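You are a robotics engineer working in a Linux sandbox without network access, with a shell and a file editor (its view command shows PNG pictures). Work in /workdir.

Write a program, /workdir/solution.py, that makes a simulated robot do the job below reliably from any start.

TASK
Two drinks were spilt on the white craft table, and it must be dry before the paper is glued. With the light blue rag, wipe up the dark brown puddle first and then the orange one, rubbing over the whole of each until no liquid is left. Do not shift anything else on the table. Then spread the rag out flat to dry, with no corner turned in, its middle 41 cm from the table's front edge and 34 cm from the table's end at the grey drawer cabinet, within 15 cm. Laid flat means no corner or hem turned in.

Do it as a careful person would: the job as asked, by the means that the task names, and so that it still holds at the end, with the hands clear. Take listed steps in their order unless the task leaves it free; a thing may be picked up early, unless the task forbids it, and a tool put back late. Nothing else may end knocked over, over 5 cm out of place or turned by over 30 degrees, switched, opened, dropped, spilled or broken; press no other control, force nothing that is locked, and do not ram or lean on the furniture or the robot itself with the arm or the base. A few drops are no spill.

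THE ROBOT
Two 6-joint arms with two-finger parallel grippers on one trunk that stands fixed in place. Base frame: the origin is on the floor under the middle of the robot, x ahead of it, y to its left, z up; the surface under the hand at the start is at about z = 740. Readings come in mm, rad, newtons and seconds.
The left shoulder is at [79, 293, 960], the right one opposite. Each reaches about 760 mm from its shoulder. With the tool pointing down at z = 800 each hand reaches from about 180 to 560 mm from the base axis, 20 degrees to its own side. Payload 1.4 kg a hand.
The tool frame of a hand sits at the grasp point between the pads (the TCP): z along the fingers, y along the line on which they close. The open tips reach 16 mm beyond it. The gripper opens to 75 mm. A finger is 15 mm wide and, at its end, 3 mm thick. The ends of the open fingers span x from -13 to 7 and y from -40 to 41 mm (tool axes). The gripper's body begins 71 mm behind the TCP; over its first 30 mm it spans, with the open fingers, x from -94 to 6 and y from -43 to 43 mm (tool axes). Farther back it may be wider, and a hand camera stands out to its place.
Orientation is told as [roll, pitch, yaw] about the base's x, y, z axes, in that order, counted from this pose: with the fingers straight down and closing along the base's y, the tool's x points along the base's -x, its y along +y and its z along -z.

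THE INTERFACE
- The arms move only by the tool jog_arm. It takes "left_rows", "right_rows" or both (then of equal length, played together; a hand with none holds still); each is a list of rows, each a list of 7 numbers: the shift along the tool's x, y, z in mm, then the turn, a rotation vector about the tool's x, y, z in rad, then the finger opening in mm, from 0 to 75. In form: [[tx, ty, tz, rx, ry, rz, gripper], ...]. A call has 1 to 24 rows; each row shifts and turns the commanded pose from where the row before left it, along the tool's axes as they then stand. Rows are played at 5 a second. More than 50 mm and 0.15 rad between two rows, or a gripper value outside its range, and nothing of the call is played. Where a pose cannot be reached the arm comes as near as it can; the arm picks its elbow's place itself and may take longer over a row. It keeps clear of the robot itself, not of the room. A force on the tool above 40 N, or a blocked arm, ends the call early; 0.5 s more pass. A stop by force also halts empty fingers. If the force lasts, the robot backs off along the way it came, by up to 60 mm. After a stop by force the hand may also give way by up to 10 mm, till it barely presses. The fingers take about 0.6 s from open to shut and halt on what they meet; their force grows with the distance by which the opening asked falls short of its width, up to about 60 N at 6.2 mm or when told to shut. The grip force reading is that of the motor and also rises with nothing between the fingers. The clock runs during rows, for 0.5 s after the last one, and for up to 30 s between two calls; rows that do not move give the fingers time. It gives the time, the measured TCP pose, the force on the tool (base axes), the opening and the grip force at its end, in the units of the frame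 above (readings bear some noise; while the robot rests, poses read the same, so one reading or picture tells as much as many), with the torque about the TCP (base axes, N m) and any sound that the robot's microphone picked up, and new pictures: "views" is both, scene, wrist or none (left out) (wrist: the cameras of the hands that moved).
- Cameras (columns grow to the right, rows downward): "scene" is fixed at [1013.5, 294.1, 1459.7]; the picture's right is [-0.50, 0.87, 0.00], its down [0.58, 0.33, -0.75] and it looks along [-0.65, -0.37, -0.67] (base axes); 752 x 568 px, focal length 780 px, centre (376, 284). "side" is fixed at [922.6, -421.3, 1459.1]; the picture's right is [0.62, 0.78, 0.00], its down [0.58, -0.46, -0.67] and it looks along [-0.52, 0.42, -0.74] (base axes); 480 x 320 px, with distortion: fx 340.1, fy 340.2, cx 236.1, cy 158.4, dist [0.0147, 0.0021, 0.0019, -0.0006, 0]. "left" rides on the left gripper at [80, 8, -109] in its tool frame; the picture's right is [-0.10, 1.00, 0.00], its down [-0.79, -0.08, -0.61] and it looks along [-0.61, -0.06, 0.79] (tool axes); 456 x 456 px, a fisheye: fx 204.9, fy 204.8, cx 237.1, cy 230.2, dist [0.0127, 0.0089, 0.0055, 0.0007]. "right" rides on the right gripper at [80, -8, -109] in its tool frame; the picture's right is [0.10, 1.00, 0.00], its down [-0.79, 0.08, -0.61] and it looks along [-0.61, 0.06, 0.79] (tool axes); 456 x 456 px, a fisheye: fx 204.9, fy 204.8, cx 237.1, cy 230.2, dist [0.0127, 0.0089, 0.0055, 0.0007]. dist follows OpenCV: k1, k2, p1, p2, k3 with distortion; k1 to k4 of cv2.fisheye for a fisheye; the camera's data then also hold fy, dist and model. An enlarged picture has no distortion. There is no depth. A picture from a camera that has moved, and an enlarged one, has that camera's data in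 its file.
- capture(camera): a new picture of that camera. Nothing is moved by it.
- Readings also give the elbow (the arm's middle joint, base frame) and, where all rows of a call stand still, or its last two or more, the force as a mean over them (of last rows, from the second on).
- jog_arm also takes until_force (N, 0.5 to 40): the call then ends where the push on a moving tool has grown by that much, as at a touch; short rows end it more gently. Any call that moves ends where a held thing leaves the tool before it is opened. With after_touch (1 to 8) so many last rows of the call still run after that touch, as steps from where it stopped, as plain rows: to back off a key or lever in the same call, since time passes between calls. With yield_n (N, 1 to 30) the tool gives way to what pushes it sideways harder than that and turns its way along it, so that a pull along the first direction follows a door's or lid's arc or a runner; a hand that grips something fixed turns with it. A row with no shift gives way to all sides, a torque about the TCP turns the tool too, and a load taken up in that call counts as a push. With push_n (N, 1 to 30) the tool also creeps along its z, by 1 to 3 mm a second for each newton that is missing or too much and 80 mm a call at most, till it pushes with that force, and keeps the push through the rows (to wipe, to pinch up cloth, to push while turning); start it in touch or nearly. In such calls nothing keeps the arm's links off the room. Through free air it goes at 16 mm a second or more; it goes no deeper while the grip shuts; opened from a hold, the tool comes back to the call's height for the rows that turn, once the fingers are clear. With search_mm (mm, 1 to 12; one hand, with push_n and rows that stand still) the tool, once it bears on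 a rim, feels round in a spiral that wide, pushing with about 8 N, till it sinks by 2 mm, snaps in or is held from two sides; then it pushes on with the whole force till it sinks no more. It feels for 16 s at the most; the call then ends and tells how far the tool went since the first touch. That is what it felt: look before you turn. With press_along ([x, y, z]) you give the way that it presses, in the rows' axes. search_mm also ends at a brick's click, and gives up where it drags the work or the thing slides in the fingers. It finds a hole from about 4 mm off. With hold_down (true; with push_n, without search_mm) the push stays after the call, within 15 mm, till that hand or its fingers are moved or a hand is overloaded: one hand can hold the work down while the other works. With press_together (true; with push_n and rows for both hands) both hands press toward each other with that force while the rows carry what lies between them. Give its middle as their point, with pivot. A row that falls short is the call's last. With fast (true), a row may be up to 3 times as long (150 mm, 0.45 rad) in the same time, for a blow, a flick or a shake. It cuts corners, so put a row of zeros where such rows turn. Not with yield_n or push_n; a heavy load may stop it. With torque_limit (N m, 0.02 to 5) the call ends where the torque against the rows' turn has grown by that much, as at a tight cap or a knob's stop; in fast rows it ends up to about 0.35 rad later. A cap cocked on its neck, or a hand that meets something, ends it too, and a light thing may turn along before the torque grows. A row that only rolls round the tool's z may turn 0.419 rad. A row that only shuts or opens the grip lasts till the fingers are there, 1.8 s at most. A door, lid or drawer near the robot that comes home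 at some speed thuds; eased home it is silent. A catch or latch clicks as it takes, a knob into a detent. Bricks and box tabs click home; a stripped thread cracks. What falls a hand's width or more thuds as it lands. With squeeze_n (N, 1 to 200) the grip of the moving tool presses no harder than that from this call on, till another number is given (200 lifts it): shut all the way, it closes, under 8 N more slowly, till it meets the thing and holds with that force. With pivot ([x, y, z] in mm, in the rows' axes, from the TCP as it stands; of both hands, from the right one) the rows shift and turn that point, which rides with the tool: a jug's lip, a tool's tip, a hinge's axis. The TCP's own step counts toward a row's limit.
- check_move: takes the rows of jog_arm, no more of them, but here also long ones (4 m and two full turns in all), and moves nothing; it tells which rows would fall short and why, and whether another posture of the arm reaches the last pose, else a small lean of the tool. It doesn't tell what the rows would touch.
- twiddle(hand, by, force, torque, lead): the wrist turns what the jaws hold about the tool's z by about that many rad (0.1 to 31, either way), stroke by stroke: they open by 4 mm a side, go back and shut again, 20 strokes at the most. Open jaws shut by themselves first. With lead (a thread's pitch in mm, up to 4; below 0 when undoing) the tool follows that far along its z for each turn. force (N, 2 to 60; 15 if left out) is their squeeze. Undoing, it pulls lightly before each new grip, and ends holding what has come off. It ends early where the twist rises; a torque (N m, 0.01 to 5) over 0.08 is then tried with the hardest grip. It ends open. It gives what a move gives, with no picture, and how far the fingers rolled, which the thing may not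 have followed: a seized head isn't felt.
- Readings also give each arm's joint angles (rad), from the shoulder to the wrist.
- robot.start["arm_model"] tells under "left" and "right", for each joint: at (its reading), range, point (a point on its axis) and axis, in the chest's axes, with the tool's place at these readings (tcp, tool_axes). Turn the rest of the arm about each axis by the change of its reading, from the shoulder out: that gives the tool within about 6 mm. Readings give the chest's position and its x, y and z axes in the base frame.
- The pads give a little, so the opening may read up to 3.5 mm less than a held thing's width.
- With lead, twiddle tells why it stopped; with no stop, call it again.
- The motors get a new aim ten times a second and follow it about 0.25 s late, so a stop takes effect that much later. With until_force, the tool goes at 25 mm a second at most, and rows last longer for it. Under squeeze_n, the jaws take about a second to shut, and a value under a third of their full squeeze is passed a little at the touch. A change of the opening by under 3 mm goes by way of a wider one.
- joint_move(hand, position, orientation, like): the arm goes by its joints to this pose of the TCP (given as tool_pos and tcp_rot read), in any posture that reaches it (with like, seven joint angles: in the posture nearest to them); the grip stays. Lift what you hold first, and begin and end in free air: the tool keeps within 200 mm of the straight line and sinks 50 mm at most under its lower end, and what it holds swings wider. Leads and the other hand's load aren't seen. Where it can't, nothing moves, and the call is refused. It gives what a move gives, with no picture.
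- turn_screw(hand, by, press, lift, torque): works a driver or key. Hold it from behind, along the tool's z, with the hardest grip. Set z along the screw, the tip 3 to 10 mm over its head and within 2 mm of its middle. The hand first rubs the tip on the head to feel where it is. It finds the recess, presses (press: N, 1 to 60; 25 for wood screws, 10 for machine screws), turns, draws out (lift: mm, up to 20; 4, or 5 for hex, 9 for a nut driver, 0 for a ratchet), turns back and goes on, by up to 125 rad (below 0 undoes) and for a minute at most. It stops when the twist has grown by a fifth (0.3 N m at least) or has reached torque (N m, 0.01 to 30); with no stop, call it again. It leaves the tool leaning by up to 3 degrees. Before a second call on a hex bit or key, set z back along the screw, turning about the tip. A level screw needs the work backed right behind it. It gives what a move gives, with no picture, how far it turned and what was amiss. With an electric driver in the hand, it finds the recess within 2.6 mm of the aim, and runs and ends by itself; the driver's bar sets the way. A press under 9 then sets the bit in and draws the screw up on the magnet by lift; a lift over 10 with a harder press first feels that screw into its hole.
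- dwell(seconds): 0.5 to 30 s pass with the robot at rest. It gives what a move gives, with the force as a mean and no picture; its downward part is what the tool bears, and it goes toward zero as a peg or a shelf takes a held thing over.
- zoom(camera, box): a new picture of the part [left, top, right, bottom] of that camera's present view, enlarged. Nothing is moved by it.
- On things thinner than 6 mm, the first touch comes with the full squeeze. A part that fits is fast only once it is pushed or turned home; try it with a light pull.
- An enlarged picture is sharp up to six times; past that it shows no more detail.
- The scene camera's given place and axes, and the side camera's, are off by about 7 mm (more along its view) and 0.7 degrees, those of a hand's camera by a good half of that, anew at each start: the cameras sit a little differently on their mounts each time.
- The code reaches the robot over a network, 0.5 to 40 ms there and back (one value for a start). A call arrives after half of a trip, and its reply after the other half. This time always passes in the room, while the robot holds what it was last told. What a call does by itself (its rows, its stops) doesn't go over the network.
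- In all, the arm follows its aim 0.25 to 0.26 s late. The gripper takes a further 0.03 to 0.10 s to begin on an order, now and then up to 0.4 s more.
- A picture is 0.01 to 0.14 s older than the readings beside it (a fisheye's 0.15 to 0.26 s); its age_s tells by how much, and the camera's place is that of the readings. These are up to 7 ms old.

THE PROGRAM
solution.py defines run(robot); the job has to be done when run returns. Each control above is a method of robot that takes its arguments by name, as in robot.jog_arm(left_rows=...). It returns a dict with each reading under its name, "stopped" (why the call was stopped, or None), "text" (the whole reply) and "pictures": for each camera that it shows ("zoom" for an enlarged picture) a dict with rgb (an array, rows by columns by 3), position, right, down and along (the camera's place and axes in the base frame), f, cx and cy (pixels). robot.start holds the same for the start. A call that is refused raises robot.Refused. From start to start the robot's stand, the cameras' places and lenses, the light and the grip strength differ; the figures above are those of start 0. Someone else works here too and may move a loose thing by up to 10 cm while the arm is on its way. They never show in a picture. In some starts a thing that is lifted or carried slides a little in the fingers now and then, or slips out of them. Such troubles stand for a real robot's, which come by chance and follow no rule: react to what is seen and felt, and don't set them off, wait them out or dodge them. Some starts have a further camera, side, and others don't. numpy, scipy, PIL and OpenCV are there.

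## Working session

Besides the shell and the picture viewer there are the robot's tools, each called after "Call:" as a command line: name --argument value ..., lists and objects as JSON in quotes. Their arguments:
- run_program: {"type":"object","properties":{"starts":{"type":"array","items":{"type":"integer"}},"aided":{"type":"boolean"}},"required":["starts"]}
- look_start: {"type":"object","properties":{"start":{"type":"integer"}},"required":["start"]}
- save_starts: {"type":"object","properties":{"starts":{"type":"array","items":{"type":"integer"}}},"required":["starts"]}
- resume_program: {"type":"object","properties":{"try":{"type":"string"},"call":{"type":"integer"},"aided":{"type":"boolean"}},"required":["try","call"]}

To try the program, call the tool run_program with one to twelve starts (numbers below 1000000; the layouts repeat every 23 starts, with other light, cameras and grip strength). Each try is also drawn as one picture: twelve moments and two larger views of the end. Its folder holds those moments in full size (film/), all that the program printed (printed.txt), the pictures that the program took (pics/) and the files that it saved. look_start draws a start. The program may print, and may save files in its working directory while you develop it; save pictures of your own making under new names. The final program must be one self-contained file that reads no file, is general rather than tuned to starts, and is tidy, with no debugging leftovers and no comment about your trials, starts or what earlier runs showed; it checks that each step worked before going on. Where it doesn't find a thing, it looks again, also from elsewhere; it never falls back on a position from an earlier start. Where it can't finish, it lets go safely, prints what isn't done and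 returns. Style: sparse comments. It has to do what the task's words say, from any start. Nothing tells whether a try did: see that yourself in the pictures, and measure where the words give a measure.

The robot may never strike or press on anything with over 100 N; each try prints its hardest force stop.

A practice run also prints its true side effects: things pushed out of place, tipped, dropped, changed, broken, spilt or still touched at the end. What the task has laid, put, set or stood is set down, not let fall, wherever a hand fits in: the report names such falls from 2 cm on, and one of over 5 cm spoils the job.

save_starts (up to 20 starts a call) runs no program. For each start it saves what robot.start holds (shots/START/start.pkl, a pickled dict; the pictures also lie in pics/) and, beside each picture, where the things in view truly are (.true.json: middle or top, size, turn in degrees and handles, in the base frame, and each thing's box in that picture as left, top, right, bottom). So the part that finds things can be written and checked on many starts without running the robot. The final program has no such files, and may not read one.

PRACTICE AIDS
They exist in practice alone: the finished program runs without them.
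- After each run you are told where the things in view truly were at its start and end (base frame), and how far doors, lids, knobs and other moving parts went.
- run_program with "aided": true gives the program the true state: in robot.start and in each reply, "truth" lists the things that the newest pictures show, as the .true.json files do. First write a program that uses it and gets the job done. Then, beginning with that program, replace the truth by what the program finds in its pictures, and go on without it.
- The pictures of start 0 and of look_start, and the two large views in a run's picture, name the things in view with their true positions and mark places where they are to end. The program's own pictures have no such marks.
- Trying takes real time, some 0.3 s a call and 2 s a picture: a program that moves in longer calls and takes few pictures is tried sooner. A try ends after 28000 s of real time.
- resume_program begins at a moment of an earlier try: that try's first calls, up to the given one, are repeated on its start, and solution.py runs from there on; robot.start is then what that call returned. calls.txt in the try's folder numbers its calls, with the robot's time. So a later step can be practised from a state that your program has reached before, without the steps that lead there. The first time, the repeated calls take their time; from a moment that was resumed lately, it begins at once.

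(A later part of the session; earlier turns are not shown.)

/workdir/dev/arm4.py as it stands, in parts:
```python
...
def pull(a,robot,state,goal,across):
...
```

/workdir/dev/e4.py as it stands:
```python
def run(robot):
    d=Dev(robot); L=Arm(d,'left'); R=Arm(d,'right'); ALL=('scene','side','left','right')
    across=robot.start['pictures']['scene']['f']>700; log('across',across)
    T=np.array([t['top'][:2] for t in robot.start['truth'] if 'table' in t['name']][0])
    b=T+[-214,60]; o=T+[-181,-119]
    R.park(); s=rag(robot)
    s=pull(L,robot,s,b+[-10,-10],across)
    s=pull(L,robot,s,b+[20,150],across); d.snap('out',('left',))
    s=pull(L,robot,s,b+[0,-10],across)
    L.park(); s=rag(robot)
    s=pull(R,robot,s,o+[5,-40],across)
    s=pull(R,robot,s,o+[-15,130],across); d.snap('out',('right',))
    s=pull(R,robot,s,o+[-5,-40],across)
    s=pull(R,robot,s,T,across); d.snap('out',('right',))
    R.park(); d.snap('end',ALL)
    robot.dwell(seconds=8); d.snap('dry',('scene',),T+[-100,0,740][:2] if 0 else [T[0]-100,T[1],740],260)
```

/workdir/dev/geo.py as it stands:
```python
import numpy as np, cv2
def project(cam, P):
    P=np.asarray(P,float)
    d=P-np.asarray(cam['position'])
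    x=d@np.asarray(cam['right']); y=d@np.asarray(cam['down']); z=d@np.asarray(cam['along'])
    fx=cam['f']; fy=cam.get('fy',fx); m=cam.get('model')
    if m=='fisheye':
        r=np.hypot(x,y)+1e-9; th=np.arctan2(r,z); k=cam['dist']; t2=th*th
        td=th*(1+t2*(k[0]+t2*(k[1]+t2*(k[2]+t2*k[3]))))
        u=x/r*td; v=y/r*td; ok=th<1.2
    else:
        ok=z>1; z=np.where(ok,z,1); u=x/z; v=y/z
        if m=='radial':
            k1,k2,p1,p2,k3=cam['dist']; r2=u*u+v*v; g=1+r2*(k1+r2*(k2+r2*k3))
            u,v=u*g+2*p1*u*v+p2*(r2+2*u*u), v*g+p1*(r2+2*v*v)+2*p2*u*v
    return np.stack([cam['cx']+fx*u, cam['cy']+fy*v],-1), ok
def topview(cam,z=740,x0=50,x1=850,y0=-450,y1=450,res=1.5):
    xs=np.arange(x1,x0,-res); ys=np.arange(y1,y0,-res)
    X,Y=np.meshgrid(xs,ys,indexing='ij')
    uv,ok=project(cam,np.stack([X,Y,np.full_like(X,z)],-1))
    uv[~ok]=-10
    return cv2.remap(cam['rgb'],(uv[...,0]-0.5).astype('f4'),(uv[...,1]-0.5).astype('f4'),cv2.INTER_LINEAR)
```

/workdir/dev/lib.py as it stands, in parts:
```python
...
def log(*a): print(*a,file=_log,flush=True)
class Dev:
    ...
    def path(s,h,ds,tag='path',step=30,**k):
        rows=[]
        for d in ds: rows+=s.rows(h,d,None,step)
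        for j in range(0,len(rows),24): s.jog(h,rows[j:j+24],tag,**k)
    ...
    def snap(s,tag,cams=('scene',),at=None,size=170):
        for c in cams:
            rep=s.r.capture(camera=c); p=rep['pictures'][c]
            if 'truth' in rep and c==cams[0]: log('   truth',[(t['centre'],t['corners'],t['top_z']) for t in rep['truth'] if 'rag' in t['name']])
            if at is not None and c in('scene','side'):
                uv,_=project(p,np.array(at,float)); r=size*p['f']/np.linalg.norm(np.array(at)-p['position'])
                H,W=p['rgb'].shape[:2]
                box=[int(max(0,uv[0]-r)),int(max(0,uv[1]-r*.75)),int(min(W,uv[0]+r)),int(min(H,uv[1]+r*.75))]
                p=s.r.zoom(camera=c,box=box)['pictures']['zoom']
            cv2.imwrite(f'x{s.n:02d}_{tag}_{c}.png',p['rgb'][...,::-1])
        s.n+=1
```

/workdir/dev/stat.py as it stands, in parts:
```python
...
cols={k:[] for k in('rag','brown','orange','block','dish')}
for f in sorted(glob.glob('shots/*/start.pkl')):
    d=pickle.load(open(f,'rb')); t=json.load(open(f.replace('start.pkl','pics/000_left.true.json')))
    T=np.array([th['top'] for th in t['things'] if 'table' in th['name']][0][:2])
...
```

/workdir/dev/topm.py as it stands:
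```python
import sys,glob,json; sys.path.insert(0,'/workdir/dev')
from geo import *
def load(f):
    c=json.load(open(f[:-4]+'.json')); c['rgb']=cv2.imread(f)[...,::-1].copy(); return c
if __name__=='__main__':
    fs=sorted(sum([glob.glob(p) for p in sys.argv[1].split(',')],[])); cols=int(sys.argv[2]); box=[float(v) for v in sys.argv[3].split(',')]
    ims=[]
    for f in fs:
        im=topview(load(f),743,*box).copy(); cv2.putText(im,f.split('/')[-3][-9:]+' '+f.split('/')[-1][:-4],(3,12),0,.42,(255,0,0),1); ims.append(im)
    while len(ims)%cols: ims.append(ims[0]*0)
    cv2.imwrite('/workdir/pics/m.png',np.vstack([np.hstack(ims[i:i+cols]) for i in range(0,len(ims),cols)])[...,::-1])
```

View /workdir/pics/m.png

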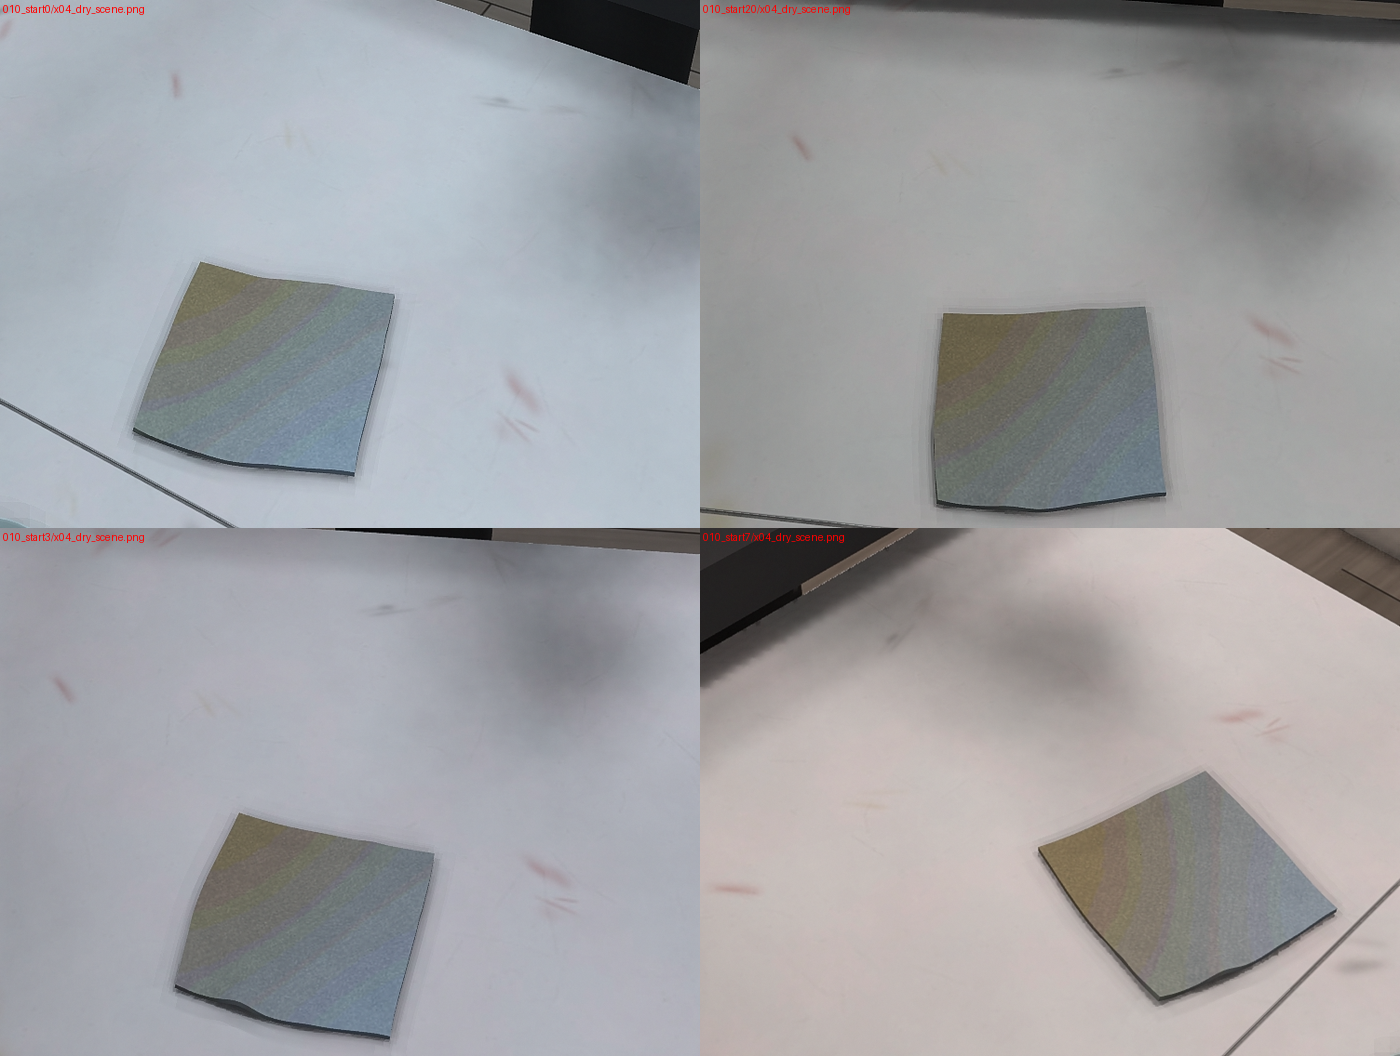

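```bash
cd /workdir
cat > dev/vision.py <<'E'
"""Wipe up two puddles with the rag, then leave the rag spread flat at its drying place.

The rag is never lifted. Two fingertips press it down just inside its leading hem and
draw it over the table, so the cloth stays in tension and does not ruck up.
Lengths are in mm and angles in rad, in the base frame.
"""
from dataclasses import dataclass

import cv2
import numpy as np
from scipy import ndimage
from scipy.spatial.transform import Rotation

TABLE_Z = 740.0
FROM_FRONT, FROM_END, PLACE_TOLERANCE = 410.0, 340.0, 150.0

CELL = 2.0
ORIGIN = np.array([0.0, -700.0])
MAP = ORIGIN + CELL * np.stack(np.mgrid[:450, :700], axis=-1)
AHEAD = (np.abs(MAP[..., 0] - 400) < 200) & (np.abs(MAP[..., 1]) < 300)
TABLE, THING, HIDDEN = 1, 2, 3


class Unfinished(Exception):
    """A step of the job could not be done."""


def norm(vector):
    return float(np.linalg.norm(vector))


def unit(vector):
    return vector / max(norm(vector), 1e-9)


def heading(angle):
    return np.array([np.cos(angle), np.sin(angle)])


def bearing(vector):
    return float(np.arctan2(vector[1], vector[0]))


def wrap(angle, period):
    return (angle + period / 2) % period - period / 2


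def sample(layer, points):
    """Values of a map layer at points of the table."""
    cells = np.rint((np.asarray(points) - ORIGIN) / CELL).astype(int)
    cells = np.clip(cells, 0, np.array(layer.shape) - 1)
    return layer[cells[..., 0], cells[..., 1]]


def disc(centre, radius):
    return np.linalg.norm(MAP - centre, axis=-1) < radius


def depth_inside(mask):
    return CELL * cv2.distanceTransform(mask.astype(np.uint8), cv2.DIST_L2, 5)


def shrink(mask, by):
    return depth_inside(mask) > by


def grow(mask, by):
    return ~shrink(~mask, by)


def blobs(mask, smallest, largest):
    """The connected parts of a mask with an area between the two limits."""
    _, labels, stats, _ = cv2.connectedComponentsWithStats(mask.astype(np.uint8), connectivity=4)
    areas = stats[:, cv2.CC_STAT_AREA] * CELL ** 2
    return [labels == i for i in range(1, len(areas)) if smallest < areas[i] < largest]


def project(picture, points):
    """Pixel coordinates of points, and which of them lie in the picture."""
    offset = points - np.asarray(picture["position"])
    x, y, z = (offset @ np.asarray(picture[axis]) for axis in ("right", "down", "along"))
    off_axis = np.arctan2(np.hypot(x, y), z)
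    if picture.get("model") == "fisheye":
        bent = off_axis * np.polyval([*picture["dist"][::-1], 1], off_axis ** 2)
        u, v = np.array([x, y]) * bent / np.maximum(np.hypot(x, y), 1e-6)
    else:
        u, v = np.array([x, y]) / np.maximum(z, 1)
        k1, k2, p1, p2, k3 = picture.get("dist", [0] * 5)
        r2 = u * u + v * v
        gain = np.polyval([k3, k2, k1, 1], r2)
        u, v = (u * gain + 2 * p1 * u * v + p2 * (r2 + 2 * u * u),
                v * gain + 2 * p2 * u * v + p1 * (r2 + 2 * v * v))
    column = picture["cx"] + picture["f"] * u - 0.5
    row = picture["cy"] + picture.get("fy", picture["f"]) * v - 0.5
    height, width = picture["rgb"].shape[:2]
    seen = (off_axis < 1.1) & (column >= 0) & (column <= width - 1) & (row >= 0) & (row <= height - 1)
    return np.where(seen, column, 0).astype(np.float32), np.where(seen, row, 0).astype(np.float32), seen


@dataclass
class Rag:
    centre: np.ndarray
    angle: float
    sides: np.ndarray
    area: float
    corner_gap: float
    whole: bool
    mask: np.ndarray


@dataclass
class Puddle:
    name: str
    centre: np.ndarray
    radius: float


class View:
    """A picture redrawn as a map of the table top, with colours relative to the table's white."""

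    def __init__(self, picture):
        column, row, self.seen = project(picture, np.dstack([MAP, np.full(MAP.shape[:2], TABLE_Z + 3)]))
        rgb = cv2.remap(picture["rgb"], column, row, cv2.INTER_LINEAR).astype(np.float32)
        rgb = cv2.GaussianBlur(rgb, (0, 0), 0.7) + 3
        ahead = rgb[AHEAD & self.seen] if (AHEAD & self.seen).any() else rgb.reshape(-1, 3)
        rgb /= np.median(ahead[ahead.sum(1) >= np.percentile(ahead.sum(1), 70)], axis=0)
        soft = cv2.GaussianBlur(rgb, (0, 0), 0.8)
        self.warm = np.log(soft[..., 0] / soft[..., 2])
        self.green = np.log(soft[..., 1] / soft[..., 2])
        self.light = soft.mean(axis=-1) * self.seen
        self.blue = (self.warm < -0.1) & (self.green < -0.035) & (self.light > 0.3)

        # Sure patches of each kind spread out as far as the sharpest edge between them.
        daylight = cv2.morphologyEx(np.minimum(self.light, 1), cv2.MORPH_CLOSE, np.ones((101, 101), np.uint8))
        neutral = (np.abs(self.warm) < 0.06) & (np.abs(self.green) < 0.04)
        self.white = neutral & (self.light > 0.87 * np.maximum(daylight, 0.75))
        coloured = ((self.warm < -0.085) | (self.warm > 0.17)) & (self.light > 0.33) | (self.warm > 0.45)
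        seeds = np.zeros(self.seen.shape, np.int32)
        seeds[shrink(self.white, 3)] = TABLE
        seeds[shrink(self.light < 0.3, 3)] = HIDDEN
        seeds[shrink(coloured, 3)] = THING
        seeds[~self.seen] = HIDDEN
        cv2.watershed(np.clip(255 + 100 * np.log(rgb / 1.2), 0, 255).astype(np.uint8), seeds)
        self.table = seeds == TABLE
        self.things = seeds == THING
        self.hidden = seeds == HIDDEN

    def rag(self, near=None):
        """The largest light blue cloth-sized thing; given its rough place, it may be stained all over."""
        found = []
        for mask in blobs(shrink(self.things, 5), 5000, 45000):
            mask = ndimage.binary_fill_holes(grow(mask, 6))
            points = MAP[mask]
            expected = near is not None and norm(points.mean(axis=0) - near) < 70
            if np.median(self.light[mask]) < 0.33 or not (expected or self.blue[mask].mean() > 0.1):
                continue
            rim = grow(mask, 8) & ~grow(mask, 3)
            if self.table[rim].mean() < 0.5:
                continue
            box = cv2.minAreaRect(points.astype(np.float32))
            gap = max(np.linalg.norm(points - corner, axis=1).min() for corner in cv2.boxPoints(box))
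            found.append(Rag(np.array(box[0]), np.radians(box[2]), np.sort(box[1]), len(points) * CELL ** 2,
                             float(gap), bool(self.hidden[rim].mean() < 0.02), mask))
        return max(found, key=lambda rag: rag.area * self.blue[rag.mask].mean() ** 0.5, default=None)

    def puddles(self):
        """Warm-coloured patches lying free on the table, told apart by how dark they are."""
        found = []
        liquid = self.warm > 0.3
        for mask in blobs(ndimage.binary_fill_holes(shrink(grow(liquid, 6), 6)), 600, 12000):
            warm, green, light = (np.median(layer[mask & liquid]) for layer in (self.warm, self.green, self.light))
            points = MAP[mask]
            centre, radius = cv2.minEnclosingCircle(points.astype(np.float32))
            compact = len(points) * CELL ** 2 > 0.3 * np.pi * radius ** 2
            free = self.table[grow(mask, 20) & ~grow(mask, 8)].mean() > 0.85
            if compact and free and warm > 0.4 and green < 0.72 * warm and light < 0.68:
                found.append(Puddle("brown" if light < 0.42 else "orange", np.array(centre), radius))
        return found

    def edge(self, outward):
        """The table's edge that faces about that way, as (visible length, normal, distance from the origin)."""
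        def beyond(layer, distance):
            return sample(layer, MAP + distance * np.asarray(outward))

        step = beyond(self.light, -6) > 1.15 * beyond(self.light, 6)
        points = step & beyond(self.table & (self.light > 0.45), -8) & beyond(self.seen, 12)
        for distance in range(30, 240, 30):
            points &= ~beyond(self.white & (self.light > 0.85), distance)
        best = (0.0, np.asarray(outward, float), 0.0)
        for turn in np.radians(np.arange(-20, 20.1, 0.5)):
            normal = heading(bearing(outward) + turn)
            counts, limits = np.histogram(MAP[points] @ normal, bins=1200, range=(-1200, 1200))
            lengths = ndimage.uniform_filter1d(counts * CELL, 7)
            if lengths.max() > best[0]:
                best = (lengths.max(), normal, limits[lengths.argmax()] + 1)
        return best
E
cat > dev/t1.py <<'E'
import sys; sys.path.insert(0,'dev')
from vision import *
import pickle, glob, json, time
np.set_printoptions(precision=1,suppress=True,linewidth=170)
res={c:[] for c in ('scene','side','left','right')}; t0=time.time(); n=0
for f in sorted(glob.glob('shots/*/start.pkl')):
    d=pickle.load(open(f,'rb')); t=json.load(open(f.replace('start.pkl','pics/000_left.true.json')))
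    T=np.array([th['top'] for th in t['things'] if 'table' in th['name']][0][:2]); s=f.split('/')[1]
    for c,p in d['pictures'].items():
        v=View(p); n+=1; r=v.rag(); row=[]
        if r is None: row+=[np.nan]*6
        else:
            e=r.centre-T-[-49,246]
            if norm(e)>60 and c in('scene','side') or norm(e)>120: print(s,c,'rag far',e,r.area,r.whole)
            row+=[*e,*r.sides,r.area/100,r.corner_gap] if r.whole else [np.nan]*6
        ps=v.puddles()
        for nm,off in(('brown',(-214,60)),('orange',(-181,-119))):
            q=[x for x in ps if x.name==nm]; good=[x for x in q if norm(x.centre-T-off)<60]
            if len(good)!=len(q) or len(q)!=1: print(s,c,nm,[((x.centre-T).round(),round(x.radius)) for x in q])
            row+=[*(good[0].centre-T-off),good[0].radius] if good else [np.nan]*3
        for o,true in(((-1,0),410),((0,1),340),((0,-1),0)):
            L,nn,dd=v.edge(o); row+=[L,dd-nn@T-true if L>100 and true else np.nan]
        res[c].append(row)
print('sec/view',(time.time()-t0)/n)
print('ragx ragy s0 s1 area gap | bx by br | ox oy or | frontL err | leftL err | rightL')
for c,v in res.items():
    v=np.array(v)[:,:-1]; print(c,'nan',np.isnan(v).sum(0)); print(np.nanpercentile(v,[0,5,50,95,100],axis=0).round().astype(int))
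E
python3 dev/t1.py 2>&1 | tail -70
```

```text
5000 right brown [(array([-227.,   51.]), 38), (array([ -33., -643.]), 60)]
5000 left rag far [295. 359.] 9824.0 True
5002 right brown [(array([-209.,   79.]), 40), (array([ -28., -607.]), 79)]
5003 right brown [(array([-224.,   70.]), 41), (array([ -43., -617.]), 64)]
5006 right brown [(array([-209.,   58.]), 38), (array([ -60., -635.]), 57)]
5006 side brown []
5007 right brown [(array([-216.,   59.]), 38), (array([ -37., -640.]), 58)]
5008 right brown [(array([-224.,   70.]), 41), (array([ -28., -624.]), 63)]
5008 side brown []
5009 right brown [(array([-217.,   66.]), 39), (array([ -45., -642.]), 49)]
5010 scene orange []
5011 right brown [(array([-204.,   53.]), 39), (array([ -72., -651.]), 44)]
5011 side orange []
5012 right brown [(array([-215.,   60.]), 39), (array([ -31., -643.]), 53)]
5013 right brown [(array([-204.,   74.]), 38), (array([ -61., -622.]), 62)]
5015 right brown [(array([-194.,   95.]), 41), (array([   3., -638.]), 103)]
5016 right brown [(array([-231.,   61.]), 40), (array([ -12., -617.]), 71)]
5017 right brown [(array([-208.,   60.]), 38), (array([ -59., -636.]), 57)]
5018 right brown [(array([-223.,   71.]), 40), (array([ -20., -660.]), 77)]
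5019 right brown [(array([-225.,   56.]), 39), (array([ -32., -629.]), 52)]
5019 left brown [(array([-230.,   61.]), 39), (array([-131., -625.]), 50)]
5019 side brown []
6 right brown [(array([-223.,   42.]), 38), (array([ -63., -645.]), 59)]
6 left brown [(array([-237.,   50.]), 39), (array([-107., -658.]), 23)]
7 right brown [(array([-217.,   48.]), 38), (array([  13., -674.]), 65)]
7 side orange []
700000 right brown [(array([-216.,   61.]), 39), (array([ -53., -642.]), 50)]
700002 right brown [(array([-206.,   59.]), 37), (array([ -66., -641.]), 50)]
700004 right brown [(array([-198.,   72.]), 40), (array([ -62., -629.]), 57)]
700005 right brown [(array([-209.,   44.]), 37), (array([ -48., -658.]), 49)]
700007 right brown [(array([-229.,   60.]), 39), (array([ -14., -612.]), 71)]
700007 side brown [(array([-228.,   60.]), 38), (array([ -28., -616.]), 88)]
700008 right brown [(array([-212.,   54.]), 38), (array([ -58., -636.]), 53)]
700009 right brown [(array([-211.,   72.]), 39), (array([ -17., -639.]), 95)]
700010 right brown [(array([-227.,   58.]), 39), (array([ -31., -622.]), 64)]
700011 right brown [(array([-227.,   48.]), 38), (array([ -61., -646.]), 59)]
700012 right brown [(array([-220.,   50.]), 37), (array([  21., -661.]), 84)]
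700013 right brown [(array([-225.,   55.]), 38), (array([  11., -632.]), 87)]
700013 left rag far [289.6 381.6] 10056.0 False
700014 right brown [(array([-220.,   51.]), 37), (array([ -39., -647.]), 48)]
700016 right brown [(array([-210.,   80.]), 40), (array([ -27., -614.]), 70)]
700017 right brown [(array([-229.,   66.]), 40), (array([ -44., -618.]), 63)]
700017 side brown [(array([ -20., -609.]), 94)]
8 right brown [(array([-235.,   58.]), 39), (array([ -20., -627.]), 68)]
sec/view 1.3396356895745518
ragx ragy s0 s1 area gap | bx by br | ox oy or | frontL err | leftL err | rightL
scene nan [18 18 18 18 18 18  1  1  1  1  1  1  0  0  0  0  0]
[[ -28  -24  152  155  226   10  -37  -25   33  -31  -24   30  339 -101  106 -176   35]
 [ -12  -21  154  157  227   11  -17  -19   37  -15  -17   32  443  -58  295  -27   61]
 [   5   -1  158  160  236   13    1   -1   39    4   -2   33  696  -32  557   -2  119]
 [  22   12  161  163  247   14   18   12   40   18   13   33  919    2  648   13  354]
 [  28   17  164  164  254   15   27   21   40   26   26   34  968   87  695   18  601]]
side nan [37 37 37 37 37 37  6  6  6  5  5  5  0  0  0  0  0]
[[ -14  -20  154  157  230   11  -17  -20   34  -14  -17   28  329  -74  110 -977   39]
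 [  -5  -14  156  158  233   12  -10  -14   36  -10  -13   30  382  -48  191  -64   55]
 [   4    1  158  161  240   13   -1   -1   38    1   -2   32  656  -30  439    1  170]
 [  14   14  160  164  245   15    9    8   39   12   10   33  927    2  648   12  554]
 [  21   16  163  165  250   15   13   14   39   19   15   33  991   58  711   17  629]]
left nan [82 82 82 82 82 82  1  1  1  1  1  1  0  0  0  0  0]
[[295 359  71 184  98  29 -23 -27  34 -32 -39  27 215 -55 293 -29 126]
 [295 359  71 184  98  29 -20 -17  36 -26 -26  29 286 -51 325 -22 163]
 [295 359  71 184  98  29  -5  -4  38  -4  -4  32 523 -28 388  -5 222]
 [295 359  71 184  98  29  11  16  40  17  23  35 794  16 516  11 331]
 [295 359  71 184  98  29  17  24  41  27  44  36 901  29 607  16 379]]
right nan [50 50 50 50 50 50  0  0  0  0  0  0  0  0  0  0  0]
[[ -26  -33  142  154  207   12  -22  -24   35  -14  -16   31  162 -484  321 -232  147]
 [ -23  -26  146  156  211   13  -15  -19   37  -11  -14   31  326  -48  379  -41  171]
 [  -1    7  158  166  243   15   -3   -1   38    0   -1   32  661  -32  453    4  219]
 [  37   95  190  205  367   22   15   34   41   15   25   33  862    8  595   92  294]
 [  42  103  193  214  389   25   23   39   44   21   33   34  893   12  714  130  325]]
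```

```bash
cd /workdir; cat > dev/seg.py <<'E'
import sys; sys.path.insert(0,'dev')
from vision import *
from topm import load
import glob
def draw(p,box=(60,800,-450,450),near=None,scale=1):
    v=View(p); column,row,seen=project(p,np.dstack([MAP,np.full(MAP.shape[:2],743)]))
    im=cv2.remap(p['rgb'],column,row,cv2.INTER_LINEAR)*seen[...,None].astype('u1')
    im=cv2.resize(im,None,fx=scale,fy=scale)
    def cont(m,col):
        m=cv2.resize(m.astype('u1'),None,fx=scale,fy=scale,interpolation=cv2.INTER_NEAREST)
        cv2.drawContours(im,cv2.findContours(m,cv2.RETR_LIST,cv2.CHAIN_APPROX_NONE)[0],-1,col,1)
    cont(v.hidden,(0,0,255)); cont(v.things,(255,200,0))
    r=v.rag(near)
    if r is not None: cont(r.mask,(255,0,0) if r.whole else (255,0,255))
    i0,i1=[int((b-ORIGIN[0])/CELL*scale) for b in box[:2]]; j0,j1=[int((b-ORIGIN[1])/CELL*scale) for b in box[2:]]
    im=im[i0:i1,j0:j1][::-1,::-1].copy()
    if r is not None: cv2.putText(im,f'{r.sides.round()} A{r.area/100:.0f} gap{r.corner_gap:.0f}',(3,28),0,.45,(0,160,0),1)
    return im
if __name__=='__main__':
    fs=sum([sorted(glob.glob(p)) for p in sys.argv[1].split(',')],[]); cols=int(sys.argv[2]); box=[float(v) for v in sys.argv[3].split(',')]
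    ims=[]
    for f in fs:
        im=draw(load(f),box,scale=float(sys.argv[4]) if len(sys.argv)>4 else 1); cv2.putText(im,f.split('/')[-3][-9:]+' '+f.split('/')[-1][:-4],(3,12),0,.42,(255,0,0),1); ims.append(im)
    while len(ims)%cols: ims.append(ims[0]*0)
    cv2.imwrite('/workdir/pics/m.png',np.vstack([np.hstack(ims[i:i+cols]) for i in range(0,len(ims),cols)])[...,::-1])
E
ls runs/010_start3/pics/*.png | xargs -n1 basename | tr '\n' ' '; python3 dev/seg.py 'shots/1/pics/*.png,shots/12/pics/*.png,runs/010_start7/pics/*[td].png' 4 60,800,-450,450
```

```text
000_left.png 000_right.png 000_scene.png 000_side.png 002_scene.png 012_scene.png 022_scene.png 023_left.png 033_scene.png 035_scene.png 045_scene.png 055_scene.png 056_right.png 066_scene.png 076_scene.png 077_right.png 079_scene.png 080_side.png 081_left.png 082_right.png 085_scene.png 086_zoom.png 
```

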